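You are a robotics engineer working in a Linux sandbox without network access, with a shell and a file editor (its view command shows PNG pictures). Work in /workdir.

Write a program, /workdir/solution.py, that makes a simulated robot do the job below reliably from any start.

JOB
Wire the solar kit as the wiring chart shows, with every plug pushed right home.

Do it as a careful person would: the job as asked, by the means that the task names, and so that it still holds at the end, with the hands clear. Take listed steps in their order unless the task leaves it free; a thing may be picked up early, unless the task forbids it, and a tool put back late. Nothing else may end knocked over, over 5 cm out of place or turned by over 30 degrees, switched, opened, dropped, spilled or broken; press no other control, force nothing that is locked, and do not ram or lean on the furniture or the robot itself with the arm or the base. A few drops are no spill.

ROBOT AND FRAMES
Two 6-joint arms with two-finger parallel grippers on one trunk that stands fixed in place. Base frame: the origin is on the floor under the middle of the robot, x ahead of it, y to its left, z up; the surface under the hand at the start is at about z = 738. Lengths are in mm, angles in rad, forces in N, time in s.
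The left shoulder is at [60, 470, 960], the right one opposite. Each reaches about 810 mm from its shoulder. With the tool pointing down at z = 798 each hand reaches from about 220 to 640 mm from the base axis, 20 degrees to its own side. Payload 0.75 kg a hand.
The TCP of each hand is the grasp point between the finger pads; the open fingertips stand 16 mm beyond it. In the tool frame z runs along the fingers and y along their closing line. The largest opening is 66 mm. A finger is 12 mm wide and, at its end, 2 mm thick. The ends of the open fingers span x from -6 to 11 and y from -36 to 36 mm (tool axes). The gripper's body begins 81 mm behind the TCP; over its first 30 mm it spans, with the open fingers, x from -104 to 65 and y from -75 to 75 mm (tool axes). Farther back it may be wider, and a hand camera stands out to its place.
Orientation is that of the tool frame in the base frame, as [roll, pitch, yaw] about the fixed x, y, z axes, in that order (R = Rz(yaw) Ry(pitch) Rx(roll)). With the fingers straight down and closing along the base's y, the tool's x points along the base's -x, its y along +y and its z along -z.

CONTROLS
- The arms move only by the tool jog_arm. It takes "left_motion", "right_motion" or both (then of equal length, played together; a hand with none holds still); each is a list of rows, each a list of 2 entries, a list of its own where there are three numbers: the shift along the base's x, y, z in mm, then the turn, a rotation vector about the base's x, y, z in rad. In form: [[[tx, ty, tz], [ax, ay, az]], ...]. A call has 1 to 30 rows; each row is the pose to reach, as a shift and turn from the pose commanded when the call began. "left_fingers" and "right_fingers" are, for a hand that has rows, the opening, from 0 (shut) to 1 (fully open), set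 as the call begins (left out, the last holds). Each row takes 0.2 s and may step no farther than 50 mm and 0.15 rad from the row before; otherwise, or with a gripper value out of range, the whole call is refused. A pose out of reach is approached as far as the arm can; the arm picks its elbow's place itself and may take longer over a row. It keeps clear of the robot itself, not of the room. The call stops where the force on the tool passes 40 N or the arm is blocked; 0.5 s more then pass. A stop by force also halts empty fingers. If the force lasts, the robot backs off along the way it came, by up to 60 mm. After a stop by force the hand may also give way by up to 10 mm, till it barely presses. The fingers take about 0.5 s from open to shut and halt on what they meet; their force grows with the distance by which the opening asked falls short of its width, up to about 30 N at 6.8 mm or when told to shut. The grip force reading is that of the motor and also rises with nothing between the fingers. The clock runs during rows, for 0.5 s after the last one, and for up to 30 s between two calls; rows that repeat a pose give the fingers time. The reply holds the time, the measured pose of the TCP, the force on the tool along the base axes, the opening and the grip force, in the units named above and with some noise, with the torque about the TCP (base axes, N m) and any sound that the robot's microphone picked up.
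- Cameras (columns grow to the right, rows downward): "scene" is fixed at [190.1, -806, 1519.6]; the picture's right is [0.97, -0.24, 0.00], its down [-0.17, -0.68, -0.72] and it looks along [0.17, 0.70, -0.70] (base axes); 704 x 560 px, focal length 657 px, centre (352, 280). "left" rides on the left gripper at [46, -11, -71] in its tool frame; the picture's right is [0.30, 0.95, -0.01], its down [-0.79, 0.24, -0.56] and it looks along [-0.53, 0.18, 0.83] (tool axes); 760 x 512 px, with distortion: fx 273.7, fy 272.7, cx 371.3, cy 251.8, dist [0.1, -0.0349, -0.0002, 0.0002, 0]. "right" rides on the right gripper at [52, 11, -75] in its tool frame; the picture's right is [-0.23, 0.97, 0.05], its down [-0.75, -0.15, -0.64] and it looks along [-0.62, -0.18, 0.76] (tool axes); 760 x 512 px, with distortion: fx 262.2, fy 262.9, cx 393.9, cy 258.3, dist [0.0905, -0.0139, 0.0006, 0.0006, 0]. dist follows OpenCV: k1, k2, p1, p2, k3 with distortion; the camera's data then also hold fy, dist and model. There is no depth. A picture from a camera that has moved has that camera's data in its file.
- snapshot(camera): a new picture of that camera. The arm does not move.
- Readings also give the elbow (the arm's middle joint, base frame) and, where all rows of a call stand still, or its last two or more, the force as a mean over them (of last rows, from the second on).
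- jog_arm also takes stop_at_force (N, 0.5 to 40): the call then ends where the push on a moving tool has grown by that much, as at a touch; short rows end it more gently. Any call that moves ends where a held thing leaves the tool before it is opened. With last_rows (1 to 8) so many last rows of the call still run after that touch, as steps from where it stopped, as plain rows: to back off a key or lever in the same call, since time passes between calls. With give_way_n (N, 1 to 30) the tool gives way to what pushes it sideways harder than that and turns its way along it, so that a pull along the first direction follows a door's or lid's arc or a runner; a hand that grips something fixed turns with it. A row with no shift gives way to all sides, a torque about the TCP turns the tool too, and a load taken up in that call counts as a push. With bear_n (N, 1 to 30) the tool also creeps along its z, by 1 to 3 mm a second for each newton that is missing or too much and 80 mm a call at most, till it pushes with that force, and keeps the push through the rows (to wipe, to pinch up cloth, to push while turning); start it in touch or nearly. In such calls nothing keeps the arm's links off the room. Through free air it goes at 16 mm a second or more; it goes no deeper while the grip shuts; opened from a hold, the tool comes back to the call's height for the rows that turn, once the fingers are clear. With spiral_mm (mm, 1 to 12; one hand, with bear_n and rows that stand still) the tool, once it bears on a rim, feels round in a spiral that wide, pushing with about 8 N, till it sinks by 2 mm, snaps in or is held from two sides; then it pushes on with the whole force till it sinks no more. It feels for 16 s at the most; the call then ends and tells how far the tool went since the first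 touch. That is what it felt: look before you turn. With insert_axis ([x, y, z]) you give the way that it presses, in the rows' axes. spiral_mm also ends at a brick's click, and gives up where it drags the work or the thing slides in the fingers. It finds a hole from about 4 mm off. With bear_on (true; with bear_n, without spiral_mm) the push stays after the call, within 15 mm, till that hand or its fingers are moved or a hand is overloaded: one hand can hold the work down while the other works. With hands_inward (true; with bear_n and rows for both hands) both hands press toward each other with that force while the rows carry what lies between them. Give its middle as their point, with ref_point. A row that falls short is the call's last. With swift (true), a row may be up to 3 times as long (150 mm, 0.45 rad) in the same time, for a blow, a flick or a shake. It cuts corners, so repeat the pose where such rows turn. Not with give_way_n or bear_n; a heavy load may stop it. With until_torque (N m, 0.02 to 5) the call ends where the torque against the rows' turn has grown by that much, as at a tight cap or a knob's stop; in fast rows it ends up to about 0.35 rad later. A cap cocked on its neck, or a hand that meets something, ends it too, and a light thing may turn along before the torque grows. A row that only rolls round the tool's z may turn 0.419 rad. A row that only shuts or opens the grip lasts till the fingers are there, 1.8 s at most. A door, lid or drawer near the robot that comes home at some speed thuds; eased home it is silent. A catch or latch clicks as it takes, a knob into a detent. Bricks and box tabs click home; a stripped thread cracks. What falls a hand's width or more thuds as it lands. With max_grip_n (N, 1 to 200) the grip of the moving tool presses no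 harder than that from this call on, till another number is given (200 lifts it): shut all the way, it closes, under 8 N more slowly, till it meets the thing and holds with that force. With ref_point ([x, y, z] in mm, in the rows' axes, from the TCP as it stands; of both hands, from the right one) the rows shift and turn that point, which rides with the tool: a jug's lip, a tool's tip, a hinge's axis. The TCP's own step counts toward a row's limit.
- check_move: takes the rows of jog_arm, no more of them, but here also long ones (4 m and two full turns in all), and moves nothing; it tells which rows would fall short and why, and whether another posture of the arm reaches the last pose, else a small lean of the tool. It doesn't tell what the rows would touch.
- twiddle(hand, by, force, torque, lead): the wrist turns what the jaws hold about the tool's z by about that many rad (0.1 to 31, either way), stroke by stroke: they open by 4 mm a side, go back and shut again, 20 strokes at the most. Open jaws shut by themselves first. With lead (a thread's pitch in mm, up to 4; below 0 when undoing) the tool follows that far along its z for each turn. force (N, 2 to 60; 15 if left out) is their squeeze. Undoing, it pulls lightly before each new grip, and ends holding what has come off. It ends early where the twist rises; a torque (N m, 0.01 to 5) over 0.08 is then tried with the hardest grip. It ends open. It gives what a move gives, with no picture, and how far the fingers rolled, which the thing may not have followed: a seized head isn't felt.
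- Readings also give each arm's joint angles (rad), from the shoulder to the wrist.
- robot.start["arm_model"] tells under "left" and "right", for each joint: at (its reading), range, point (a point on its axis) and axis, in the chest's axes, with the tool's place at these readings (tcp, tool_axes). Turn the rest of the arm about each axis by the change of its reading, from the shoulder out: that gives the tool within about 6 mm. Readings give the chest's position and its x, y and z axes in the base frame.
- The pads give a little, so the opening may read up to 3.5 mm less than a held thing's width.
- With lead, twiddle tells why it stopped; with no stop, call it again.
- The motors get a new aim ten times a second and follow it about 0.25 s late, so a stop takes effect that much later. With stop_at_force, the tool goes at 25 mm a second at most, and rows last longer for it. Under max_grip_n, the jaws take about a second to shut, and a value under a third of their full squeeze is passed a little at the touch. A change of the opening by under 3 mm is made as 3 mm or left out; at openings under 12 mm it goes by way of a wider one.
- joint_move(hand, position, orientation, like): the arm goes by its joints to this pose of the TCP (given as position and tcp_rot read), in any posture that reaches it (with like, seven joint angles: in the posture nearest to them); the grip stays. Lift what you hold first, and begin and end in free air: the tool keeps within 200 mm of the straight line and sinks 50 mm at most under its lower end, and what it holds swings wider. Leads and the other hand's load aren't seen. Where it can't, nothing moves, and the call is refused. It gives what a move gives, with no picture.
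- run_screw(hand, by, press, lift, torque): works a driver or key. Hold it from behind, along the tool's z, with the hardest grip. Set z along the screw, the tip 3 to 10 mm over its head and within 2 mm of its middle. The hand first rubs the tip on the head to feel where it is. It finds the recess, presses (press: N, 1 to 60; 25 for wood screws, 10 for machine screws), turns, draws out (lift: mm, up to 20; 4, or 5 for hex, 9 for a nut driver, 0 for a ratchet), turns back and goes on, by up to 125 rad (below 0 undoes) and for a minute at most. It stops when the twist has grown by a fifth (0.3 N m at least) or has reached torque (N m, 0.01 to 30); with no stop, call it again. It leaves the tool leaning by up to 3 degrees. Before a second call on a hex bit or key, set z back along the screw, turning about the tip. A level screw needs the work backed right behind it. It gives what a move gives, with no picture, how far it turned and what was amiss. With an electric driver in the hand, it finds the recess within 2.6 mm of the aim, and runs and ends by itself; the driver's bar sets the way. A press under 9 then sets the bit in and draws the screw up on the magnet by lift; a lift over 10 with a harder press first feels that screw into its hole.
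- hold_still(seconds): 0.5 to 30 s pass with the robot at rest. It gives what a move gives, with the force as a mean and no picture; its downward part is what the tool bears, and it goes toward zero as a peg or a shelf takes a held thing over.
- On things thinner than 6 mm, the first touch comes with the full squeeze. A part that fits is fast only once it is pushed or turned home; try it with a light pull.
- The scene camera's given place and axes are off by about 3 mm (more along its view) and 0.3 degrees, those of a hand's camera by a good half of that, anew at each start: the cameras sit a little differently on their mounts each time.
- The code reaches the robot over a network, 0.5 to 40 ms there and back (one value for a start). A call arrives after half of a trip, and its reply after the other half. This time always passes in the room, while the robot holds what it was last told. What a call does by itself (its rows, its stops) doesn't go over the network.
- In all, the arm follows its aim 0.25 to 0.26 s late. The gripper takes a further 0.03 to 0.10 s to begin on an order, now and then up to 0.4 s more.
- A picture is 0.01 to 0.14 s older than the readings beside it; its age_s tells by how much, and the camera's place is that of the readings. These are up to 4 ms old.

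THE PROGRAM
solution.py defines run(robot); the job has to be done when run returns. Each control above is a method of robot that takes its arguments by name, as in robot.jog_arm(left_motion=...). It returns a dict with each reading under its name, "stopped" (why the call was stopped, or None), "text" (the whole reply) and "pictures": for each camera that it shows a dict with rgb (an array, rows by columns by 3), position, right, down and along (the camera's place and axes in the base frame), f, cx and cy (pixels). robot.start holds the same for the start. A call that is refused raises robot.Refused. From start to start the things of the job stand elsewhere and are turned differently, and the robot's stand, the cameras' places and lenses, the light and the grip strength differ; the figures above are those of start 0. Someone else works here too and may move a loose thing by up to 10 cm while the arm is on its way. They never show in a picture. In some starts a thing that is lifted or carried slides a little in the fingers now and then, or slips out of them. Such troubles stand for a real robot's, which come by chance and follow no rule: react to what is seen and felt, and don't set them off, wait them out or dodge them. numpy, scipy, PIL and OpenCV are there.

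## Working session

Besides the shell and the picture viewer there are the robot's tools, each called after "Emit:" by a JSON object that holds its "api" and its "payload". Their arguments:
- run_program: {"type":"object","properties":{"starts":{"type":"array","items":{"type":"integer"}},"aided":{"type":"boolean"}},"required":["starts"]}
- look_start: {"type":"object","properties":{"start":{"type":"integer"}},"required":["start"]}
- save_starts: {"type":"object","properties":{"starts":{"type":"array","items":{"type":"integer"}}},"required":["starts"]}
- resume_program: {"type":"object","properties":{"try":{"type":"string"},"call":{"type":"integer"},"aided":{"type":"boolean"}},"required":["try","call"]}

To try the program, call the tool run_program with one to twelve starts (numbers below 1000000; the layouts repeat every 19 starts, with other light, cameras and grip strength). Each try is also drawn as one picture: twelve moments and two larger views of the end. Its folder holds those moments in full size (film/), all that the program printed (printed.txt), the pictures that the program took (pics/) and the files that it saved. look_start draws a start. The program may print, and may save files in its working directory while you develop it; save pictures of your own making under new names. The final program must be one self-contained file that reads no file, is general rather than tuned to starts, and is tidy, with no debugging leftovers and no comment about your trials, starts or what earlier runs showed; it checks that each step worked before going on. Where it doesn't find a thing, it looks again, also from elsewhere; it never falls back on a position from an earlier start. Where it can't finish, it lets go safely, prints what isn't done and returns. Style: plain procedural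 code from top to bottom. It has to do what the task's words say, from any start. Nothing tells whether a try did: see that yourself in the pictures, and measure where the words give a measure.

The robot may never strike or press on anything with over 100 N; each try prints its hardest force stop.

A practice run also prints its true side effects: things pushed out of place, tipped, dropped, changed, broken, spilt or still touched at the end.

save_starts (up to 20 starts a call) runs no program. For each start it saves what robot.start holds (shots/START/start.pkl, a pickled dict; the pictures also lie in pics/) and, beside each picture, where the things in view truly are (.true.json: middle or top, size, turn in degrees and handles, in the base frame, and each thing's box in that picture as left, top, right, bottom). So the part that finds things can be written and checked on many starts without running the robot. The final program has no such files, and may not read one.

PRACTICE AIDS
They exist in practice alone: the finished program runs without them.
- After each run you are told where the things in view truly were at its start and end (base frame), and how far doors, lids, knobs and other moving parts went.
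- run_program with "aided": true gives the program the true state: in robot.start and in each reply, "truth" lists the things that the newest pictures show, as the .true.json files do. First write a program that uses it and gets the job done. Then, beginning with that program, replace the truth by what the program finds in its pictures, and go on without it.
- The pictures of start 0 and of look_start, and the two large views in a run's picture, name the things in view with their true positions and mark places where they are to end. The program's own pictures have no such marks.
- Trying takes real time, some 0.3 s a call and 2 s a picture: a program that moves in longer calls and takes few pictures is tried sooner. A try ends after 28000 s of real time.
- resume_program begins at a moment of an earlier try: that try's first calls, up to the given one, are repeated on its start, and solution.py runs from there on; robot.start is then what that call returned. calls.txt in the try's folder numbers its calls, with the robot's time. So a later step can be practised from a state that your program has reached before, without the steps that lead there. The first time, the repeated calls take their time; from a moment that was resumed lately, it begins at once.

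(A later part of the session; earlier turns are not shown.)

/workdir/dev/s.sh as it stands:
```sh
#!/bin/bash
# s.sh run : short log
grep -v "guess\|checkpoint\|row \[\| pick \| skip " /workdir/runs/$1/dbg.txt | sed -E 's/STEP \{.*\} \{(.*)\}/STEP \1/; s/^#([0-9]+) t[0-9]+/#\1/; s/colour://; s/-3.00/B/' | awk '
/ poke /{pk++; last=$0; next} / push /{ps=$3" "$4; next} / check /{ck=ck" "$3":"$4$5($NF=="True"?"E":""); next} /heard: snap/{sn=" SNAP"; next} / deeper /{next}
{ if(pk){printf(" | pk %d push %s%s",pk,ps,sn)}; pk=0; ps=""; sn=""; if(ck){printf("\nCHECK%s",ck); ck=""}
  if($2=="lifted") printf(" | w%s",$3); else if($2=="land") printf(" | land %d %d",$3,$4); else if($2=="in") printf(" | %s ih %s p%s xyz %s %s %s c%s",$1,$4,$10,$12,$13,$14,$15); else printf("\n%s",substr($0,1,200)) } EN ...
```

```bash
cd /workdir && cat dev/parts/20_survey.py
```

```text
# ---------------------------------------------------------------- pictures

def camera_read(picture):
    axes = np.array([picture['right'], picture['down'], picture['along']]).T
    return frame(Rotation.from_matrix(axes).as_matrix(), picture['position'])


def look(hand):
    """A picture from a hand's camera, taken once the arm has come to rest."""
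    time.sleep(0.25)
    picture = state['robot'].snapshot(camera=hand)['pictures'][hand]
    view = {'hand': hand, 'rgb': np.ascontiguousarray(picture['rgb']), 'joints': joints_now(hand),
            'read': camera_read(picture) @ inverse(state['camera'][hand]), 'width': state['now'][hand + '_width'],
            'focal': np.array([picture['f'], picture.get('fy', picture['f'])]),
            'centre': np.array([picture['cx'], picture['cy']]) - 0.5,
            'dist': np.array(picture.get('dist', np.zeros(5)), float)}
    place_view(view)
    return view


def place_view(view):
    hand = view['hand']
    error = state['error'][hand]
    view['tool'] = state['work'] @ corrected(hand, view['joints'], view['read'], error)
    view['pose'] = view['tool'] @ state['camera'][hand] @ nudge(error[15:])


def project(view, points):
    """The pixels of points in the work frame; those behind or far beside the camera land outside the picture."""
    local = apply(inverse(view['pose']), points)
    depth = np.maximum(local[..., 2], np.maximum(length(local[..., :2]) / 1.9, 1e-6))
    x, y = local[..., 0] / depth, local[..., 1] / depth
    k1, k2, p1, p2, k3 = view['dist']
    r = x * x + y * y
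    bulge = (1 + r * (k1 + r * (k2 + r * k3))) * np.where(depth > local[..., 2], 3, 1)
    flat = np.stack([x * bulge + 2 * p1 * x * y + p2 * (r + 2 * x * x), y * bulge + p1 * (r + 2 * y * y) + 2 * p2 * x * y], -1)
    return flat * view['focal'] + view['centre']


def undistort(view, pixels):
    flat = ((np.reshape(pixels, (-1, 2)) - view['centre']) / view['focal'])[:, None]
    if not len(flat):
        return np.zeros((0, 2))
    return cv2.undistortPointsIter(flat, np.eye(3), view['dist'], None, None, (3, 30, 1e-7))[:, 0]


def sight_lines(view, pixels):
    flat = undistort(view, pixels)
    return unit(np.c_[flat, np.ones(len(flat))]) @ view['pose'][:3, :3].T


def crossing(eyes, lines):
    """The point nearest to some lines of sight, and how well they fix it."""
    across = np.eye(3) - lines[:, :, None] * lines[:, None]
    total = across.sum(0)
    return np.linalg.solve(total + 1e-9 * np.eye(3), np.einsum('nij,nj->i', across, eyes)), np.linalg.eigvalsh(total)[0]


# ---------------------------------------------------------------- calibrating the arms

def link_features(views):
    """Matches features between all pictures. Gives the picture, the place and the track of each sighting."""
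    for i, a in enumerate(views):
        if 'links' in a:
            continue
        grey = cv2.cvtColor(a['rgb'], cv2.COLOR_RGB2GRAY)
        keys, marks = cv2.SIFT_create(2000, contrastThreshold=0.012).detectAndCompute(grey, None)
        a['pixels'] = np.array([key.pt for key in keys]) - 0.25
        a['flat'] = undistort(a, a['pixels'])
        a['marks'] = np.sqrt(marks / marks.sum(1, keepdims=True))
        a['links'] = []
        for j, b in enumerate(views[:i]):
            likeness = a['marks'] @ b['marks'].T
            best, closest = likeness.argmax(1), likeness.max(1)
            mutual = closest >= likeness.max(0)[best]
            likeness[np.arange(len(best)), best] = 0
            mine = np.flatnonzero(mutual & (1 - closest < 0.6 * (1 - likeness.max(1))) & (length(a['pixels'] - b['pixels'][best]) > 4))
            if len(mine) >= 15:
                _, fits = cv2.findEssentialMat(a['flat'][mine], b['flat'][best[mine]], np.eye(3), cv2.RANSAC, 0.99, 0.004, 40)
                if fits is not None and fits.sum() >= 15:
                    mine = mine[fits.ravel() > 0]
                    a['links'].append((j, mine, best[mine]))
    first = np.cumsum([0] + [len(view['flat']) for view in views])
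    ends = np.hstack([[first[i] + mine, first[j] + theirs] for i, a in enumerate(views) for j, mine, theirs in a['links']])
    _, track = connected_components(sparse.coo_matrix((np.ones(ends.shape[1]), ends), (first[-1],) * 2), False)
    keep = np.bincount(track)[track] >= 3
    owner = np.repeat(np.arange(len(views)), np.diff(first))
    return owner[keep], np.vstack([view['flat'] for view in views])[keep], track[keep]


def triangulate(poses, owner, flat, track):
    """Gives the points of the sound tracks, and for each sighting the number of its point or -1."""
    lines = np.einsum('nij,nj->ni', poses[owner, :3, :3], unit(np.c_[flat, np.ones(len(flat))]))
    eyes = poses[owner, :3, 3]
    points, number = [], np.full(len(track), -1)
    for name in np.unique(track):
        mine = np.flatnonzero(track == name)
        point, firmness = crossing(eyes[mine], lines[mine])
        far = length(point - eyes[mine])
        if (firmness > 0.015 and 40 < far.min() and far.max() < 2000 and len(set(owner[mine])) == len(mine)
                and length(unit(point - eyes[mine]) - lines[mine]).max() < 0.15):
            number[mine] = len(points)
            points.append(point)
    return np.array(points), number


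def calibrate(views):
    """Fits both arms' errors so that all pictures agree (a bundle adjustment). Gives the points seen."""
    def camera_pose(view, error):
        return corrected(view['hand'], view['joints'], view['read'], error) @ state['camera'][view['hand']] @ nudge(error[15:])

    def all_poses():
        poses = np.array([camera_pose(view, errors[arm]) for view, arm in zip(views, arms)])
        poses[:, :3, :3] = Rotation.from_rotvec(rests[:, :3]).as_matrix() @ poses[:, :3, :3]
        poses[:, :3, 3] += rests[:, 3:]
        return poses

    def blocks(values, columns, count):
        shape = (values.shape[1] * len(values), values.shape[2] * count)
        return sparse.bsr_matrix((values, columns, np.arange(len(values) + 1)), shape=shape).tocsr()

    size = len(ERROR_SPREAD)
    arms = [list(SIDE).index(view['hand']) for view in views]
    unknown = np.r_[state['error']['left'], state['error']['right'], np.zeros(6 * len(views))]
    errors, rests = unknown[:2 * size].reshape(2, size), unknown[2 * size:].reshape(-1, 6)
    prior = (0.5 / np.r_[ERROR_SPREAD, ERROR_SPREAD, ([0.0012] * 3 + [0.3] * 3) * len(views)]) ** 2
    owner, flat, track = link_features(views)
    points, number = triangulate(all_poses(), owner, flat, track)
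    owner, flat, number = owner[number >= 0], flat[number >= 0], number[number >= 0]
    focal = np.array([view['focal'][0] for view in views])[owner, None]
    chain = np.c_[np.zeros((6 * len(views), 2 * size)), np.eye(6 * len(views))]
    for step in range(24):
        if step % 8 == 0:
            for i, (view, arm) in enumerate(zip(views, arms)):
                here = camera_pose(view, errors[arm])
                slopes = [gap(camera_pose(view, errors[arm] + tiny), here) for tiny in 1e-5 * np.eye(size)]
                chain[6 * i:6 * i + 6, arm * size:(arm + 1) * size] = 1e5 * np.array(slopes).T
        poses = all_poses()[owner]
        offset = points[number] - poses[:, :3, 3]
        local = np.einsum('nji,nj->ni', poses[:, :3, :3], offset)
        depth = np.maximum(local[:, 2:], 20)
        miss = (local[:, :2] / depth - flat) * focal
        weight = (1 + (length(miss) / max(0.7, 20 * 0.7 ** step)) ** 2)[:, None] ** -0.5
        axes = poses[:, :3, :3].transpose(0, 2, 1)
        slope = (axes[:, :2] - (local[:, :2] / depth)[:, :, None] * axes[:, 2:]) * (weight * focal / depth)[:, :, None]
        by_pose = blocks(np.concatenate([np.cross(slope, offset[:, None]), -slope], 2), owner, len(views))
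        by_point = blocks(slope, number, len(points))
        firmness = np.tile(1e-5 * np.eye(3), (len(points), 1, 1))
        np.add.at(firmness, number, slope.transpose(0, 2, 1) @ slope)
        slack = blocks(np.linalg.inv(firmness), np.arange(len(points)), len(points))
        coupling, rest = by_pose.T @ by_point, (miss * weight).ravel()
        normal = chain.T @ (by_pose.T @ by_pose - coupling @ slack @ coupling.T).toarray() @ chain + np.diag(prior)
        pull = chain.T @ (by_pose.T @ rest - coupling @ (slack @ (by_point.T @ rest))) + prior * unknown
        change = -np.linalg.solve(normal, pull)
        unknown += change
        points -= (slack @ (by_point.T @ rest + coupling.T @ (chain @ change))).reshape(-1, 3)
    state['error'] = {hand: errors[arm].copy() for arm, hand in enumerate(SIDE)}
    for view in views:
        place_view(view)
    sound = np.bincount(number, length(miss) < 1) >= np.maximum(3, 0.75 * np.bincount(number))
    return apply(state['work'], points[sound])


# ---------------------------------------------------------------- finding the table and the sockets

def find_rings(view):
    """The pixels of the pale rings with a dark middle that mark the sockets."""
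    grey = cv2.resize(view['rgb'].min(2), None, fx=3, fy=3, interpolation=cv2.INTER_CUBIC)
    grey = cv2.GaussianBlur(grey, (0, 0), 1.2)
    hits = []
    for level in np.geomspace(30, 240, 26):
        outlines, family = cv2.findContours((grey > level).astype(np.uint8), cv2.RETR_CCOMP, cv2.CHAIN_APPROX_NONE)
        for outline, (_, _, child, parent) in zip(outlines, family[0] if outlines else []):
            if parent >= 0 or child < 0 or family[0][child][0] >= 0 or not 50 < len(outline) < 900:
                continue
            ring, hole = cv2.moments(outline), cv2.moments(outlines[child])
            if 0.07 * ring['m00'] < hole['m00'] < 0.4 * ring['m00'] and ring['m00'] > 0.93 * cv2.contourArea(cv2.convexHull(outline)):
                middle, inner = (np.array([m['m10'], m['m01']]) / m['m00'] for m in (ring, hole))
                if length(middle - inner) < 0.06 * ring['m00'] ** 0.5:
                    hits.append(np.r_[(middle - 1) / 3, ring['m00'] / 9])
    hits, rings = np.reshape(hits, (-1, 3)), []
    while len(hits):
        same = length(hits[:, :2] - hits[0, :2]) < 2.5
        if same.sum() >= 2:
            rings.append(np.median(hits[same], 0))
        hits = hits[~same]
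    return np.reshape(rings, (-1, 3))


def level_on_table(points, views):
    """Moves the work frame so that the table's top is at z = 0."""
    base = apply(inverse(state['work']), points)
    points = points[(abs(points[:, 2]) < 40) & (base[:, 0] > 220) & (base[:, 0] < 800) & (abs(base[:, 1]) < 750)]
    terms = np.c_[points[:, :2], np.ones(len(points))]
    plane = np.array([0, 0, max(points[:, 2], key=lambda z: np.sum(abs(points[:, 2] - z) < 3))])
    for spread in (4, 3, 2, 2, 1.5, 1.5, 1, 1, 1):
        weight = 1 / (1 + ((terms @ plane - points[:, 2]) / spread) ** 2)
        plane = np.linalg.lstsq(terms * weight[:, None], points[:, 2] * weight, rcond=None)[0]
    move_work_frame(nudge([plane[1], -plane[0], 0, 0, 0, plane[2]]), views)


def move_work_frame(new, views):
    state['work'] = inverse(new) @ state['work']
    for view in views:
        place_view(view)


def find_sockets(views):
    """The rings that several pictures show in one row above the table, from left to right."""
    for view in views:
        if 'rings' not in view:
            view['rings'] = find_rings(view)
    eyes = np.array([view['pose'][:3, 3] for view in views for _ in view['rings']]).reshape(-1, 3)
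    lines = np.vstack([sight_lines(view, view['rings'][:, :2]) for view in views])
    found = []
    for i, j in zip(*np.triu_indices(len(eyes), 1)):
        point, firmness = crossing(eyes[[i, j]], lines[[i, j]])
        if firmness > 0.01 and abs(point[2] - SOCKET_HEIGHT) < 8:
            agree = length(np.cross(point - eyes, lines)) < 1.0 + 0.003 * length(point - eyes)
            if agree[i] and agree[j]:
                found.append((agree.sum(), crossing(eyes[agree], lines[agree])[0], agree))
    points, used = [], np.zeros(len(eyes), bool)
    for _, point, agree in sorted(found, key=lambda item: -item[0]):
        if (agree & ~used).sum() >= 2 and all(length(point - other) > 25 for other in points):
            points.append(point)
            used |= agree
    points = np.reshape(points, (-1, 3))
    rows = [points[length(np.cross(points - a, unit(b - a))) < 6] for i, a in enumerate(points) for b in points[:i]]
    row = max(rows, key=len, default=points)
    return row[np.argsort(-row[:, 1])]


def update_map(views):
    """Calibrates, and lays the work frame on the table with its y along the sockets and its x into them."""
    level_on_table(calibrate(views), views)
    row = find_sockets(views)
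    if len(row) >= 3:
        slope, start = np.polyfit(row[:, 1], row[:, 0], 1)
        new = shift(start) @ turn('z', -np.arctan(slope))
        move_work_frame(new, views)
        row = apply(inverse(new), row)
    return row
```

```bash
cd /workdir && cat dev/parts/30_plugs.py dev/parts/40_plan.py
```

```text
# ---------------------------------------------------------------- finding the plugs

def in_sight(view, points):
    """Tells which points are in the picture, and neither behind a finger nor on the table behind a plug that is in."""
    tool = inverse(view['tool'])
    eye = apply(tool, view['pose'][:3, 3])
    line = apply(tool, points) - eye
    near = eye + line * ((eye[0] + 0.31 * eye[2] - 12) / np.maximum(-line[..., 0] - 0.31 * line[..., 2], 1e-6))[..., None]
    far = eye + line * ((eye[0] - 0.2 * eye[2] + 5) / np.maximum(-line[..., 0] + 0.2 * line[..., 2], 1e-6))[..., None]
    clear = (near[..., 2] > 22) & (far[..., 2] > 22) | (np.maximum(abs(near[..., 1]), abs(far[..., 1])) < view['width'] / 2 - 2.5)
    eye = view['pose'][:3, 3]
    level = eye + (points - eye) * (eye[2] - SOCKET_HEIGHT) / np.maximum(eye[2] - points[..., 2:], 1)
    under = (points[..., 2] < 20) & (abs(level[..., 0] + 18) < 26)
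    for socket in state['plugged']:
        clear &= ~under | (abs(level[..., 1] - state['sockets'][socket, 1]) > 12)
    pixels = project(view, points)
    return clear & (pixels > 1).all(-1) & (pixels < np.array(view['rgb'].shape[1::-1]) - 2).all(-1)


def sample(view, points):
    pixels = project(view, points).astype(np.float32)
    return cv2.remap(view['rgb'], pixels, None, cv2.INTER_LINEAR, borderMode=cv2.BORDER_REPLICATE)


def colour_shares(rgb, wood):
    """How much each pixel looks like each lead, judged against the table round it, or like glare on any of them."""
    red, green, blue = np.moveaxis(np.log((rgb + np.float32(8)) / (wood + np.float32(8))), -1, 0)
    warm, cool = red - green, blue - (red + green) / 2
    blown = np.maximum(ramp(rgb[..., :2].mean(-1, np.float32), 232, 248), ramp(np.float32(wood[..., 0]), 210, 235))
    return {'yellow': ramp(0.3 * green - cool, 0.1, 0.33) * ramp(warm, 0.25, 0.1) * ramp(green, -0.5, -0.1),
            'white': ramp(blue, 0.15, 0.45) * ramp(cool, 0.04, 0.16) * ramp(red, -0.15, 0) * ramp(warm, 0.05, -0.03) * (1 - blown),
            'blue': ramp(cool, 0.2, 0.5) * ramp(red, 0.2, -0.1) * ramp(blue, -0.3, 0.1) * ramp(warm, -0.1, -0.25),
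            'red': ramp(warm, 0.1, 0.28) * ramp(red, -0.4, -0.05),
            'glare': ramp(blue, 0.1, 0.35) * ramp(cool, 0.02, 0.12) * ramp(rgb[..., 2].astype(np.float32), 130, 180) * blown}


def table_maps(views, middle, size):
    """Maps of the leads' colours on the table, from all these pictures, with the place of each cell."""
    x, y = (np.arange(-half, half, CELL) + centre for centre, half in zip(middle, np.divide(size, 2)))
    grid = np.dstack(np.broadcast_arrays(x[:, None], y, PLUG_HALF_HEIGHT))
    maps, total = {}, 1e-12
    for view in views:
        rgb = sample(view, grid)
        wood = cv2.medianBlur(rgb, 31)
        wood[x > -25] = wood[np.argmax(x > -25)]
        weight = in_sight(view, grid) * view['pose'][2, 3] ** 2 / length(grid - view['pose'][:3, 3]) ** 4
        maps = {colour: maps.get(colour, 0) + weight * share for colour, share in colour_shares(rgb, wood).items()}
        total = total + weight
    return grid, {colour: (shares / total).astype(np.float32) for colour, shares in maps.items()}


def plug_stencil(colour, yaw):
    """Weights that add up to 1 over a plug's body and boot, and count against what lies round them."""
    x, y = CELL * np.mgrid[-24:25, -24:25]
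    along, across = x * np.cos(yaw) + y * np.sin(yaw), abs(y * np.cos(yaw) - x * np.sin(yaw))
    outside = np.maximum(abs(along) - 16, across - PLUG_WIDTH[colour] / 2)
    boot = (along < -16) & (along > -32) & (across < 3)
    around = (outside > 2.5) & (outside < 8) & ((along > -16) | (across > 5.5))
    ahead = (along > 20) & (along < 33) & (across < 3)
    flank = (outside < 0) & (across > 2.5)
    parts = (outside < 0, 0.25), (flank, 0.5), (boot, 0.25), (around, -0.9), (ahead, -0.15)
    return sum(weight * part / part.sum() for part, weight in parts).astype(np.float32)


def plug_guesses(grid, shares, colour, count):
    """The likeliest poses of plugs on a map."""
    yaws = np.radians(np.arange(-180, 180, 12))
    scores = np.array([cv2.filter2D(shares, -1, plug_stencil(colour, yaw), borderType=cv2.BORDER_CONSTANT) for yaw in yaws])
    best, guesses = scores.max(0), []
    for _ in range(count):
        cell = np.unravel_index(best.argmax(), best.shape)
        if best[cell] > 0.15:
            guesses.append(frame(None, grid[cell]) @ turn('z', yaws[scores[:, cell[0], cell[1]].argmax()]))
            local = apply(inverse(guesses[-1]), grid)
            best[(abs(local[..., 0]) < 28) & (abs(local[..., 1]) < 11)] = 0
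    return guesses


def plug_parts(colour, eye, on_edge):
    """Points whose hulls are a plug's body, boot, pin and its top or bottom. Its x runs to the pin and its z is up."""
    angles = np.arange(16) * np.pi / 8
    circle = np.c_[0 * angles, np.cos(angles), np.sin(angles)]
    ball = np.vstack([circle * np.cos(rise) + [np.sin(rise), 0, 0] for rise in np.arange(-4, 5) * np.pi / 8])
    corners = np.mgrid[-1:2:2, -1:2:2, -1:2:2].reshape(3, -1).T
    sizes = np.array([(15, PLUG_WIDTH[colour] / 2, PLUG_HALF_HEIGHT), (0, 5.7 if colour == 'red' else 2, 2)])
    half, pin_half = sizes[:, (0, 2, 1)] if on_edge else sizes
    body = (corners[:, None] * (half - 2) + 2 * ball).reshape(-1, 3)
    boot = np.r_[3.85 * circle - [15, 0, 0], 2.9 * circle - [25, 0, 0]]
    pin = np.vstack([circle * pin_half + [x, 0, 0] for x in (15, PIN_TIP)])
    return body, boot, pin, body[body[:, 2] * np.sign(eye[2]) > half[2] - 0.6]


def plug_outline(colour, eye, on_edge):
    """Points on the edges that a camera sees of a plug, their outward directions, and which are on its silhouette."""
    ahead = unit(-eye)
    across = unit(np.cross(ahead, [0.01, 0, 1]))
    axes = np.array([across, np.cross(ahead, across)])
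    hulls, points, normals, owners = [], [], [], []
    for number, part in enumerate(plug_parts(colour, eye, on_edge)):
        flat = (part @ axes.T * (length(eye) / ((part - eye) @ ahead))[:, None]).astype(np.float32)
        order = cv2.convexHull(flat, returnPoints=False).ravel()
        order = np.r_[order, order[0]]
        run = np.r_[0, np.cumsum(length(np.diff(flat[order], axis=0)))]
        edge = np.array([np.interp(np.arange(0, run[-1], 2), run, part[order, i]) for i in range(3)]).T
        hulls.append(flat[order])
        points.extend(edge)
        normals.extend(unit(np.cross(np.roll(edge, -1, 0) - np.roll(edge, 1, 0), edge - eye)))
        owners.extend([number] * len(edge))
    points, normals, owners = np.array(points), np.array(normals), np.array(owners)
    flat = points @ axes.T * (length(eye) / ((points - eye) @ ahead))[:, None]
    body, boot, pin = (np.array([cv2.pointPolygonTest(hull, tuple(point), True) for point in flat]) for hull in hulls[:3])
    outer = (owners == 0) & (boot < 0) | (owners == 1) & (body < 0) & (abs(normals[:, 0]) < 0.9 * length(ahead[1:]))
    inner = ((owners == 3) & (body > 1.5) | (owners == 2) & (body < -1) | (owners == 1) & (body > 0) & (eye[0] < 0))
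    return points[outer | inner], normals[outer | inner], outer[outer | inner]


def edge_scores(view, colour, wood, outline, poses):
    """How well a plug in each of these poses lies on the edges in a picture, from 0 to 1."""
    points, normals, outer = outline
    width = max(0.7, 1.3 * length(poses[0, :3, 3] - view['pose'][:3, 3]) / view['focal'][0])
    inside, outside = (sample(view, (points + side * width * normals) @ poses[:, :3, :3].transpose(0, 2, 1) + poses[:, None, :3, 3])
                       for side in (-1, 1))
    step = np.log((inside + np.float32(12)) / (outside + np.float32(12)))
    contrast = np.tanh(length(step - 0.7 * step.mean(-1, keepdims=True)) / 0.25)
    shares = colour_shares(np.array([inside, outside]), wood)
    hue = np.minimum(shares[colour] + shares['glare'], 1)
    return 0.5 * contrast + 0.5 * outer * (hue[0] - hue[1])


def wood_colour(view, pose):
    """The colour of the table round a plug."""
    angles, radii = np.meshgrid(np.arange(40) * np.pi / 20, (25, 35, 45))
    ring = np.dstack([np.minimum(pose[0, 3] + radii * np.cos(angles), -5), pose[1, 3] + radii * np.sin(angles), 0 * angles])
    bare = in_sight(view, ring)
    return np.median(sample(view, ring)[bare] if bare.any() else view['rgb'][0], 0)


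def plug_colours(views, pose):
    """How much of a plug shows each colour. Its sides count the most, as its top may glare."""
    a, b = np.mgrid[-0.75:0.75:7j, -0.5:0.5:3j].reshape(2, -1)
    one = np.ones_like(a)
    faces = np.array([np.c_[a, b, one], np.c_[a, one, b], np.c_[a, -one, b], np.c_[one, a, b], np.c_[-one, a, b]])
    faces = apply(pose, faces * (15, 6.5, PLUG_HALF_HEIGHT))
    areas = np.array([(0, 0, 0.05), (0, 0.9, 0), (0, -0.9, 0), (0.4, 0, 0), (-0.4, 0, 0)])
    eyes = apply(inverse(pose), [view['pose'][:3, 3] for view in views])
    weights = np.array([0.001 + in_sight(view, faces) for view in views]) * (np.maximum(eyes @ areas.T, 0) / length(eyes)[:, None] ** 3)[..., None]
    red, green, blue = np.moveaxis(np.log([sample(view, faces) + 8.0 for view in views]), -1, 0)
    shares = {'blue': ramp(blue - red, 0.2, 0.4), 'red': ramp(red - green, 0.35, 0.55),
              'yellow': ramp(green - blue, 0.35, 0.75) * ramp(red - green, 0.55, 0.35),
              'white': ramp(green - blue, 0.4, 0.25) * ramp(red - green, 0.3, 0.18) * ramp(blue - red, 0.3, 0.15)}
    return {colour: np.average(share, weights=weights) for colour, share in shares.items()}


def fit_plug(views, colour, pose, freedom, on_edge=False):
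    """Lays a plug's outline on the pictures. The freedom is the likely turn and shift, in its own axes."""
    chance = np.random.default_rng(0)
    sights = []
    for view in views:
        outline = plug_outline(colour, apply(inverse(pose), view['pose'][:3, 3]), on_edge)
        seen = in_sight(view, apply(pose, outline[0])) | (freedom == IN_HAND)
        if seen.mean() > 0.7:
            weight = seen / np.sum(seen * (0.5 + 0.5 * outline[2])) / length(pose[:3, 3] - view['pose'][:3, 3])
            sights.append((view, wood_colour(view, pose), outline, weight))
    if not sights:
        return 0, pose
    total = sum(weight @ (0.5 + 0.5 * outline[2]) for _, _, outline, weight in sights)
    steps = chance.normal(size=(500, 6))
    for _ in range(7):
        poses = np.tile(np.eye(4), (len(steps), 1, 1))
        poses[:, :3, :3], poses[:, :3, 3] = Rotation.from_rotvec(steps[:, :3] * freedom[:3]).as_matrix(), steps[:, 3:] * freedom[3:]
        poses = pose @ poses
        scores = sum(edge_scores(view, colour, wood, outline, poses) @ weight for view, wood, outline, weight in sights) / total
        best = np.argsort(0.002 * (steps ** 2) @ np.greater(freedom, 0) - scores)[:15]
        steps = np.r_[steps[best], np.repeat(steps[best], 10, 0) + chance.normal(size=(150, 6)) * (0.03 + 0.5 * steps[best].std(0))]
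    return scores[best[0]], poses[best[0]]


def find_plugs(views, table, colour, least):
    """The poses of a lead's loose plugs that have at least this score, the surest first."""
    grid, maps = table
    loose = sum(socket not in state['plugged'] for socket in LEADS[colour])
    fits, plugs = [], []
    for guess in plug_guesses(grid, maps[colour] + (1 if colour == 'white' else 0.7) * maps['glare'], colour, loose + 3) if loose else []:
        if clearance(apply(guess, [(0, 0, 0), (15, 0, 0)])) > 0:
            ways = [(fit_plug(views, colour, guess @ turn('z', flip) @ shift(z=3.3 * on_edge), ON_TABLE, on_edge), 0.01 * flip + 0.02 * on_edge)
                    for flip in (0, np.pi) for on_edge in {False, colour == 'red'}]
            score, pose = max(ways, key=lambda way: way[0][0] - way[1])[0]
            pose[2, 3] = PLUG_HALF_HEIGHT
            shares = plug_colours(views, pose)
            dbg('guess', colour, guess, [w[0][0] for w in ways], shares, pose)
            if score > least and shares[colour] > 0.75 * least:
                fits.append((score, pose))
    for _, pose in sorted(fits, key=lambda fit: -fit[0]):
        if not any((abs(apply(inverse(other), pose[:3, 3])[:2]) < (28, 9)).all() for other in plugs):
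            plugs.append(pose)
    return plugs[:loose]



# ---------------------------------------------------------------- choosing the next step

def grip(tilt, along=BODY, spin=0.0):
    """The tool's pose in a plug's axes, with the pads that far along it and the fingertips just off the table."""
    sin, cos = np.sin(np.radians(tilt)), np.cos(np.radians(tilt))
    height = 16 * cos + max(7 * sin, -2 * sin) + 0.8 - PLUG_HALF_HEIGHT
    return shift(along) @ turn('z', spin) @ tool_at((2.5 - height * sin) / cos, 0, height, 0, tilt)


def squared(spin):
    """The turn of the pads against a plug once they have shut on it."""
    return np.pi * round(spin / np.pi)


def above(tool):
    return shift(z=25) @ tool @ shift(z=-42)


def way_down(hand, tool):
    return posture(hand, above(tool), tool)


def at_socket(socket, depth, y=0.0, z=0.0):
    """The pose of a plug whose tip is that deep in a socket, and that far beside its middle."""
    return frame(None, state['sockets'][socket] + (depth - PIN_TIP, y, z))


def way_in(hand, socket, tool):
    return posture(hand, at_socket(socket, -30, 0, 25) @ tool, at_socket(socket, SOCKET_DEPTH) @ tool)


def clutter(table, points):
    """How much of any lead lies at these points."""
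    grid, maps = table
    return ndimage.map_coordinates(sum(maps.values()), np.moveaxis(points[..., :2] - grid[0, 0, :2], -1, 0) / CELL, order=1)


def finger_room(table, colour, plug, along, spin):
    """Where the fingers meet the least beside a plug: how much, how far along it, and how far to its two sides."""
    half = (PLUG_WIDTH[colour] / 2 if along == BODY else 4) / abs(np.cos(spin)) + 9 * abs(np.tan(spin))
    x, y = np.meshgrid(np.arange(-8, 9, 2), half + np.arange(13))
    options = []
    for ahead in (-5, 0, 4):
        pads = plug @ shift(along + ahead) @ turn('z', spin)
        besides = [clutter(table, apply(pads, np.dstack([x, side * y, 0 * x]))).mean(1) for side in (1, -1)]
        left, right = (min((beside[2:room + 5].sum() / 4 + 0.04 * (7 - room), room) for room in range(2, 8)) for beside in besides)
        options.append((left[0] + right[0] + 0.02 * abs(ahead), along + ahead, half + left[1], half + right[1]))
    return min(options)


def grips(plug):
    """The ways to take a plug, the best first: the hand, its tilt, the pads' place along the plug and their turn."""
    return [(hand, tilt, along, spin) for along, spin in HOLDS for tilt in TILTS for hand in SIDE
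            if way_down(hand, plug @ grip(tilt, along, spin)) is not None]


def next_socket(colour):
    return next((socket for socket in LEADS[colour] if socket not in state['plugged']), None)


def entries(socket):
    """The hands and tilts that can put a plug into this socket, the best first."""
    ways = [(hand, tilt) for tilt in TILTS for hand in SIDE if tilt >= 20 and way_in(hand, socket, grip(tilt)) is not None]
    return sorted(ways, key=lambda way: abs(way[1] - 44) - SIDE[way[0]] * state['sockets'][socket, 1] / 50)


def drag(colour, others, places):
    """How far a lead is too short between these places and its other end. A plugged end counts tenfold."""
    ends = [(plug[:2, 3], 1) for plug in others] + [(at_socket(socket, 0)[:2, 3], 10) for socket in LEADS[colour] if socket in state['plugged']]
    return sum(weight * np.maximum(length(places[..., :2] - end) - LEAD_SPAN, 0) for end, weight in ends)


def misses(plug):
    return sum(length(place - plug[:3, 3]) < 15 for place in state['missed'])


def bare_spots(table, step, goal):
    """Poses for a plug on the table: first those that are bare, near the goal, point ahead and don't drag the lead."""
    places = np.array([(x, y, yaw) for x in range(-240, -90, 20) for y in range(-440, 441, 20) for yaw in (0, -0.4, 0.4, -1, 1, -1.6, 1.6)])
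    spots = np.array([shift(x, y, PLUG_HALF_HEIGHT) @ turn('z', yaw) for x, y, yaw in places])
    patch = np.mgrid[-36:41:4, -28:29:4, 0:1].reshape(3, -1).T
    taken = clutter(table, patch @ spots[:, :3, :3].transpose(0, 2, 1) + spots[:, None, :3, 3]).mean(1)
    costs = (30 * taken + abs(places[:, :2] - goal) @ (0.005, 0.01) + abs(places[:, 2])
             + drag(step['colour'], step['others'], places) / 200 + 0.1 * state['chance'].random(len(spots)))
    return spots[np.argsort(costs)[:600]]


def choose_spot(table, step, choices, goal):
    """Adds to a step one of these grips and a bare spot near the goal, if it can be, one to plug it in from."""
    takers = entries(next_socket(step['colour']))[:6]
    choices = list({(hand, tilt, squared(spin)): (hand, tilt, along, spin) for hand, tilt, along, spin in choices[::-1]}.values())[::-1]
    spots = bare_spots(table, step, goal)
    for fussy in (True, False):
        for spot in spots:
            if not fussy or any(way_down(hand, spot @ grip(tilt)) is not None for hand, tilt in takers):
                for hand, tilt, along, spin in choices:
                    if way_down(hand, spot @ grip(tilt, along, squared(spin))) is not None:
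                        return dict(step, grip=(hand, tilt, along, spin), spot=spot)
    return None


def choose_step(table, plugs, colour):
    """The best next step with a lead: a plug and a grip, and a spot on the way if that grip can't plug it in."""
    socket, steps = next_socket(colour), []
    mouth = state['sockets'][socket]
    ways = entries(socket)
    rest = table[0], {name: shares for name, shares in table[1].items() if name not in (colour, 'glare')}
    for plug in plugs:
        step, choices = {'colour': colour, 'plug': plug, 'others': [other for other in plugs if other is not plug]}, grips(plug)
        # Carrying one end over the other twists the lead, and that would stand a flat plug on edge.
        crossed = sum(abs(other[1, 3] - mouth[1]) < abs(plug[1, 3] - mouth[1]) for other in step['others'])
        covered = clutter(rest, apply(plug, np.mgrid[-20:31:2, -16:17:2, 0:1].reshape(3, -1).T)).mean()
        cost = 1.5 * misses(plug) + (2 if colour == 'red' else 0.4) * crossed + 8 * covered
        room = {spin: 0.5 * finger_room(table, colour, plug, along, spin)[0] + abs(spin) for along, spin in HOLDS[:3]}
        for rank, (hand, tilt) in enumerate(ways):
            steps += [(cost + room[spin] + 0.02 * rank, dict(step, grip=(hand, tilt, BODY, spin))) for spin in room if (hand, tilt, BODY, spin) in choices]
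        steps.append((cost + room[0] + 1.5, dict(step, choices=choices)))
    for _, step in sorted(steps, key=lambda item: item[0]):
        if 'choices' in step:
            step = choose_spot(table, step, step.pop('choices'), (-150, 0.5 * (mouth[1] + step['plug'][1, 3])))
        if step:
            return step
    return None
```

```bash
cd /workdir && dev/s.sh 022_start4; cat dev/c.py dev/ed.py dev/top.py dev/sc.py; ls runs/022_start4 runs/022_start4/film; ls runs/022_start4/pics | tail -30
```

```text
#65 STEP yellow plug:(-163 107 -12°) grip:[left 45 B 0] | w13.10 | land -160 160 | #81 ih [0.66 p0.2 xyz 0.3 -0.1 -0.4] c0.97 | pk 2 push 13 [9.5 SNAP
#98 STEP yellow plug:(-71 164 -55°) grip:[left 45 B 0.40] | w13.10 | #108 ih [0.73 p-1.6 xyz 0.3 -0.1 0.1] c0.99 | pk 2 push 20 [9.5 SNAP
#127 STEP white plug:(-169 -283 -21°) grip:[right 45 B 0] spot:(-160 -20 0°) | w13.10
#143 STEP white plug:(-158 -20 6°) grip:[left 45 B -0.40] | w13.10 | land -180 100 | #159 ih [0.56 p-2.2 xyz 0.2 -0.0 -0.5] c0.99 | pk 2 push 13 [8.3 SNAP
#177 STEP white plug:(-200 132 -39°) grip:[left 45 B -0.40] | w13.10 | #187 ih [0.57 p0.1 xyz 1.2 -0.1 -0.2] c1.00 | pk 2 push 17 [9.5 SNAP
#205 STEP red plug:(-126 -156 -64°) grip:[right 45 B 0] | w18.00 | #216 ih [0.62 p-5.7 xyz 1.0 -0.1 -0.1] c1.00 | pk 3 push 17 [9.1 SNAP
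#237 STEP red plug:(-58 -70 37°) grip:[right 50 B 0] | w18.00 | #247 ih [0.70 p0.2 xyz 0.9 0.0 0.3] c1.00 | pk 2 push 17 [9.3 SNAP
#265 STEP blue plug:(-92 311 2°) grip:[left 45 B 0] spot:(-160 -20 0°) | w13.10
#272 TEXT [left hand out of reach, approached as far as the arm can: row 8 (row 8: the arm can't take that pose from this posture; short by 11.0 mm and 0.035 rad)]
#272 AGAIN [19.6 48.5 -65.3 -108.7 67.2 112.0]
#282 STEP blue plug:(-169 -30 -12°) grip:[right 45 B 0] | w13.10 | land -180 -80 | #299 ih [0.63 p0.8 xyz 0.8 -0.1 0.1] c0.98 | pk 2 push 17 [9.4 SNAP
#317 STEP blue plug:(-162 165 94°) grip:[right 45 B 0] | w13.10 | #327 ih [0.68 p6.8 xyz 0.1 -1.0 -0.8] c1.00 | pk 2 push 17 [8.9 SNAP
#342 TEXT [stopped (right hand): the force on the tool passed its limit at 51 N (the readings are from after the stop); the commanded pose is now the measured one]
#343 REFUSED joint_move it found no way there; nothing moved
CHECK 0:0.84[-2.3 2:0.77[-0.1 1:0.66[-0.7 3:0.80[0.9 7:0.73[-1.1 5:0.81[-0.3 6:0.80[-0.4 4:0.83[1.5
#357 PRINT All eight plugs are home.
# c.py run a b : calls a..b
exec(open('/workdir/dev/rp.py').read())
d=f'/workdir/runs/{sys.argv[1]}'; log=pickle.load(open(d+'/log.pkl','rb')); state.update(pickle.load(open(d+'/state.pkl','rb')))
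for i in range(int(sys.argv[2]),int(sys.argv[3])+1):
    n,a,r=log[i]
    if n=='snapshot': continue
    if isinstance(r,str): print(i,n,r); continue
    h=a.get('hand') or ('left' if 'left_motion' in a else 'right'); state['now']=r; P=pose_now(h)
    print(i,n[:5],h,len(a.get(h+'_motion',[])),'xyz',P[:3,3].round(),'z-axis',P[:3,2].round(2),'q',joints_now(h),'F',(state['work'][:3,:3]@r[h+'_force']).round(),'w',r[h+'_width'],'goal '+str(np.delete(a['like'],2)) if 'like' in a and r['stopped'] else '')
def edit(name,*pairs):
    import glob
    p=glob.glob('/workdir/dev/parts/'+name+'*')[0]; s=open(p).read()
    for a,b in pairs:
        if isinstance(a,tuple):
            i=s.index(a[0]); j=s.index(a[1],i) if a[1] else len(s); s=s[:i]+b+s[j:]
        else:
            assert a in s,a; s=s.replace(a,b)
    open(p,'w').write(s)
# top.py run "[calls]" [scale]: top-down mosaics of the scans that end at these calls
exec(open('/workdir/dev/rp.py').read())
V,T,log=load(sys.argv[1]); state['plugged']=set()
steps=[int(l.split()[0][1:]) for l in open(f'/workdir/runs/{sys.argv[1]}/dbg.txt') if ' STEP ' in l]
idx=eval(sys.argv[2]); k=float(sys.argv[3]) if len(sys.argv)>3 else 1.4
x=np.arange(30,-310,-k); y=np.arange(490,-490,-k); grid=np.dstack(np.broadcast_arrays(x[:,None],y,4.0)); ims=[]
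for c in idx:
    views=[v for v in V if v['call']<=c and v['pose'][2,3]>200][-3:]
    W=np.array([(in_sight(v,grid)+1e-6)/length(grid-v['pose'][:3,3])**2 for v in views])
    im=np.ascontiguousarray(np.take_along_axis(np.array([sample(v,grid) for v in views]),W.argmax(0)[None,...,None],0)[0])
    cv2.putText(im,f"#{c}",(3,im.shape[0]-4),0,.5,(0,255,0),1); ims.append(im)
sheet(ims,min(len(ims),2 if k>1.2 else 1),'/workdir/v/a.jpg')
# sc.py run "[calls]" scale : show the pictures of these calls
exec(open('/workdir/dev/rp.py').read())
V,T,log=load(sys.argv[1]+'*' if '_' not in sys.argv[1] else sys.argv[1])
idx=eval(sys.argv[2]); sc=float(sys.argv[3]) if len(sys.argv)>3 else .5
ims=[]
for v in V:
    if v['call'] in idx:
        im=cv2.resize(v['rgb'][::-1,::-1],None,fx=sc,fy=sc,interpolation=cv2.INTER_AREA)
        im=np.ascontiguousarray(im[int(170*sc):])
        cv2.putText(im,f"{v['hand']} #{v['call']} t{v['time']:.0f}",(3,14),0,.5,(0,255,0),1); ims.append(im)
if os.path.exists('/workdir/v/a.jpg'): os.remove('/workdir/v/a.jpg')
sheet(ims,min(len(ims),int(2/sc+.01)),'/workdir/v/a.jpg')
runs/022_start4:
calls.txt
dbg.txt
film
film.png
kept.pkl
log.pkl
pics
points.pkl
printed.txt
solution.py
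state.pkl

runs/022_start4/film:
00_0s.png
01_23s.png
02_52s.png
03_94s.png
04_110s.png
05_143s.png
06_178s.png
07_212s.png
08_253s.png
09_351s.png
10_408s.png
11_490s.png
337_right.json
337_right.png
353_right.json
353_right.png
355_right.json
355_right.png
356_left.json
356_left.png
358_right.json
358_right.png
364_right.json
364_right.png
367_right.json
367_right.png
386_left.json
386_left.png
388_left.json
388_left.png
390_left.json
390_left.png
392_right.json
392_right.png
394_right.json
394_right.png
396_right.json
396_right.png
397_left.json
397_left.png
398_right.json
398_right.png
```

```bash
cd /workdir && python3 dev/c.py 022_start4 318 357; cat runs/022_start4/printed.txt; python3 dev/sc.py 022_start4 "[319,325,327,345,347,349,351,353,355]" 0.6; cat dev/rp.py
```

```text
318 joint right 0 xyz [-159.  123.   78.] z-axis [-0.04  0.71 -0.7 ] q [ 0.89  0.84  1.3   0.99  0.64 -1.52] F [-2. -2.  0.] w 65.8 
320 jog_a right 4 xyz [-162.  161.   36.] z-axis [ 0.01  0.71 -0.71] q [ 0.96  0.98  1.16  0.96  0.53 -1.39] F [-1. -3.  2.] w 22.0 
321 jog_a right 3 xyz [-162.  161.   20.] z-axis [ 0.02  0.71 -0.7 ] q [ 0.96  1.02  1.15  1.01  0.51 -1.45] F [-2. -2.  2.] w 22.0 
322 jog_a right 2 xyz [-161.  160.   18.] z-axis [ 0.01  0.71 -0.7 ] q [ 0.96  1.02  1.15  1.01  0.51 -1.45] F [-2. -3.  2.] w 11.9 
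323 jog_a right 4 xyz [-160.  132.   72.] z-axis [ 0.02  0.71 -0.71] q [ 0.93  0.84  1.31  0.98  0.54 -1.43] F [ 2.  4. -3.] w 11.9 
324 jog_a right 18 xyz [-68. -25.  80.] z-axis [ 0.71  0.   -0.7 ] q [ 0.98  0.71  1.55 -1.11  0.66  1.74] F [-2. -1.  1.] w 11.9 
326 jog_a right 4 xyz [-52. -26.  59.] z-axis [ 0.71  0.01 -0.71] q [ 0.95  0.78  1.5  -1.13  0.63  1.74] F [-2. -3.  1.] w 11.9 
328 jog_a right 3 xyz [-40. -24.  59.] z-axis [ 0.78  0.   -0.62] q [ 0.96  0.81  1.49 -1.34  0.67  1.92] F [-1. -3.  2.] w 11.9 
329 jog_a right 3 xyz [-36. -25.  60.] z-axis [ 0.79 -0.   -0.62] q [ 0.95  0.82  1.48 -1.35  0.67  1.91] F [-2. -2.  1.] w 11.9 
330 jog_a right 3 xyz [-30. -26.  59.] z-axis [ 0.78 -0.   -0.62] q [ 0.94  0.83  1.47 -1.33  0.66  1.89] F [-10.  -5.   4.] w 11.9 
331 jog_a right 3 xyz [-30. -25.  58.] z-axis [ 0.78 -0.   -0.62] q [ 0.94  0.83  1.46 -1.33  0.66  1.89] F [-11.  -4.   4.] w 11.9 
332 jog_a right 2 xyz [-40. -23.  50.] z-axis [ 0.79 -0.   -0.62] q [ 0.96  0.84  1.48 -1.36  0.67  1.94] F [ 0. -1.  0.] w 11.9 
333 jog_a right 3 xyz [-34. -22.  51.] z-axis [ 0.78 -0.   -0.62] q [ 0.95  0.85  1.46 -1.35  0.66  1.91] F [-1. -2.  1.] w 11.9 
334 jog_a right 4 xyz [-27. -25.  52.] z-axis [ 0.79 -0.   -0.62] q [ 0.94  0.85  1.45 -1.35  0.66  1.9 ] F [-7. -4.  3.] w 11.9 
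335 jog_a right 8 xyz [-26. -25.  52.] z-axis [ 0.79 -0.01 -0.62] q [ 0.94  0.85  1.44 -1.35  0.66  1.9 ] F [-3.  3. -4.] w 11.9 
336 jog_a right 8 xyz [-24. -24.  52.] z-axis [ 0.79 -0.01 -0.61] q [ 0.94  0.86  1.43 -1.35  0.66  1.9 ] F [-9.  3. -3.] w 11.9 
337 jog_a right 8 xyz [-21. -25.  52.] z-axis [ 0.79 -0.   -0.62] q [ 0.93  0.86  1.42 -1.34  0.65  1.88] F [-8.  5. -5.] w 11.9 
338 jog_a right 5 xyz [-22. -25.  52.] z-axis [ 0.79  0.01 -0.62] q [ 0.93  0.86  1.44 -1.36  0.64  1.89] F [ 8.  7. -6.] w 11.9 
339 jog_a right 2 xyz [-22. -25.  52.] z-axis [ 0.79  0.01 -0.62] q [ 0.93  0.86  1.44 -1.35  0.64  1.89] F [ 1.  0. -0.] w 25.8 
340 jog_a right 4 xyz [-54. -25. 103.] z-axis [ 0.79  0.01 -0.62] q [ 0.98  0.69  1.56 -1.28  0.69  1.85] F [ 1.  2. -2.] w 25.8 
341 jog_a right 2 xyz [-54. -26. 102.] z-axis [ 0.79  0.01 -0.62] q [ 0.98  0.69  1.56 -1.29  0.69  1.85] F [ 1.  3. -1.] w 65.8 
342 joint right 0 xyz [-120.  -64.  160.] z-axis [ 0.6  -0.06 -0.8 ] q [ 1.    0.42  1.69 -0.77  0.83  1.23] F [ 5. 15. -5.] w 66.1 goal [ 0.33 -0.24  1.99 -0.01  1.32  0.26]
343 joint_move it found no way there; nothing moved
344 jog_a left 12 xyz [-100.   96.  143.] z-axis [ 0.46 -0.   -0.89] q [ 1.02  0.64  1.31 -0.55  1.    1.21] F [-1.  3.  1.] w 65.8 
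346 joint left 0 xyz [-100.  327.  138.] z-axis [ 0.46  0.   -0.89] q [ 0.67  0.13  2.16 -0.66  0.55  1.1 ] F [ 2. -2. -0.] w 65.8 
348 joint left 0 xyz [-215.  434.  265.] z-axis [ 0.04  0.01 -1.  ] q [ 0.42 -0.38  2.15 -0.08  1.33  0.38] F [-0. -0. -1.] w 65.8 
350 joint right 0 xyz [-98.  12. 145.] z-axis [ 0.48  0.   -0.88] q [ 1.    0.66  1.26 -0.48  0.96  1.15] F [-2. -3. -0.] w 65.8 
352 joint right 0 xyz [ -98. -328.  138.] z-axis [ 0.46 -0.   -0.89] q [ 0.3   0.1   2.19 -0.28  0.38  0.46] F [ 2.  1. -1.] w 65.8 
354 joint right 0 xyz [-216. -328.  264.] z-axis [ 0.04 -0.   -1.  ] q [ 0.33 -0.23  2.01 -0.01  1.31  0.27] F [-0. -1. -1.] w 65.8 
All eight plugs are home.
import glob,pickle,os,json,sys
for _f in sorted(glob.glob('/workdir/dev/parts/*.py')): exec(compile(open(_f).read(),_f,'exec'))
np.set_printoptions(precision=2,suppress=True,linewidth=200)
time.sleep=lambda s:None
class _Fake:
    def snapshot(s,camera): return s.reply
def load(run):
    d=glob.glob(f'/workdir/runs/{run}')[0]
    log=pickle.load(open(d+'/log.pkl','rb')); state.clear(); state.update(pickle.load(open(d+'/state.pkl','rb')))
    pics=[p for p in sorted(glob.glob(d+'/pics/*.png'),key=lambda p:int(os.path.basename(p).split('_')[0])) if not os.path.basename(p).startswith('000')]
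    state['robot']=_Fake(); V=[]; k=0; T={}
    for i,(n,a,r) in enumerate(log):
        if isinstance(r,str): continue
        if n=='snapshot':
            c=a['camera']; p=pics[k]; k+=1
            if c=='scene': continue
            r['pictures'][c]['rgb']=cv2.imread(p)[...,::-1]
            state['robot'].reply=r; v=look(c); v['call']=i; v['truth']=r.get('truth'); v['time']=state['now']['time']; V.append(v)
            for t in r.get('truth') or []: T[(t['name'],tuple(t['centre']))]=t
        elif 'left_position' in r: state['now']=r
    return V,[T[k] for k in sorted(T)],log
def sheet(ims,n,path,q=90):
    ims=list(ims)
    while len(ims)%n: ims.append(np.zeros_like(ims[0]))
    cv2.imwrite(path,np.vstack([np.hstack(ims[i:i+n]) for i in range(0,len(ims),n)])[...,::-1],[1,q])
SURVEYS=sorted([os.path.basename(p) for p in glob.glob('/workdir/runs/00[89]_*')],key=lambda s:int(s.split('start')[1]))
def zoom(v,centre,half=50,k=6,lines=(),flip=True):
    c=np.round(project(v,centre)).astype(int)
    M=np.array([[k,0,-(c[0]-half)*k],[0,k,-(c[1]-half)*k]],float)
    im=cv2.warpAffine(v['rgb'],M,(2*half*k,2*half*k),flags=cv2.INTER_CUBIC)
    for pts,col in lines:
        p=(project(v,pts)-(c-half))*k
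        cv2.polylines(im,[np.round(p*16).astype(np.int32)],False,col,1,cv2.LINE_AA,4)
    return np.ascontiguousarray(im[::-1,::-1]) if flip else im
def plug_lines(P,w=13,col=(255,0,255)):
    L=[]; a=np.linspace(0,2*np.pi,25)
    for x in (-15,15): L.append([[x,sy*w/2,sz*6] for sy,sz in [(1,1),(1,-1),(-1,-1),(-1,1),(1,1)]])
    for sy,sz in [(1,1),(1,-1),(-1,-1),(-1,1)]: L.append([[x,sy*w/2,sz*6] for x in (-15,15)])
    for x,r in ((25,2.75),(-25,3.25)): L.append(np.c_[a*0+x,r*np.cos(a),r*np.sin(a)])
    return [(apply(P,l),col) for l in L]
def ring_lines(s,col=(0,255,0)):
    a=np.linspace(0,2*np.pi,25); return [(s+np.c_[a*0,r*np.cos(a),r*np.sin(a)],col) for r in (3.25,7.25)]
_h=open('/workdir/dev/harness.py').read(); exec(_h[_h.index('def _fmt'):_h.index('def dbg')])
VERBOSE=False
def dbg(*a):
    if VERBOSE: print(' '.join(map(_fmt,a)))
def keep(*a): pass
```

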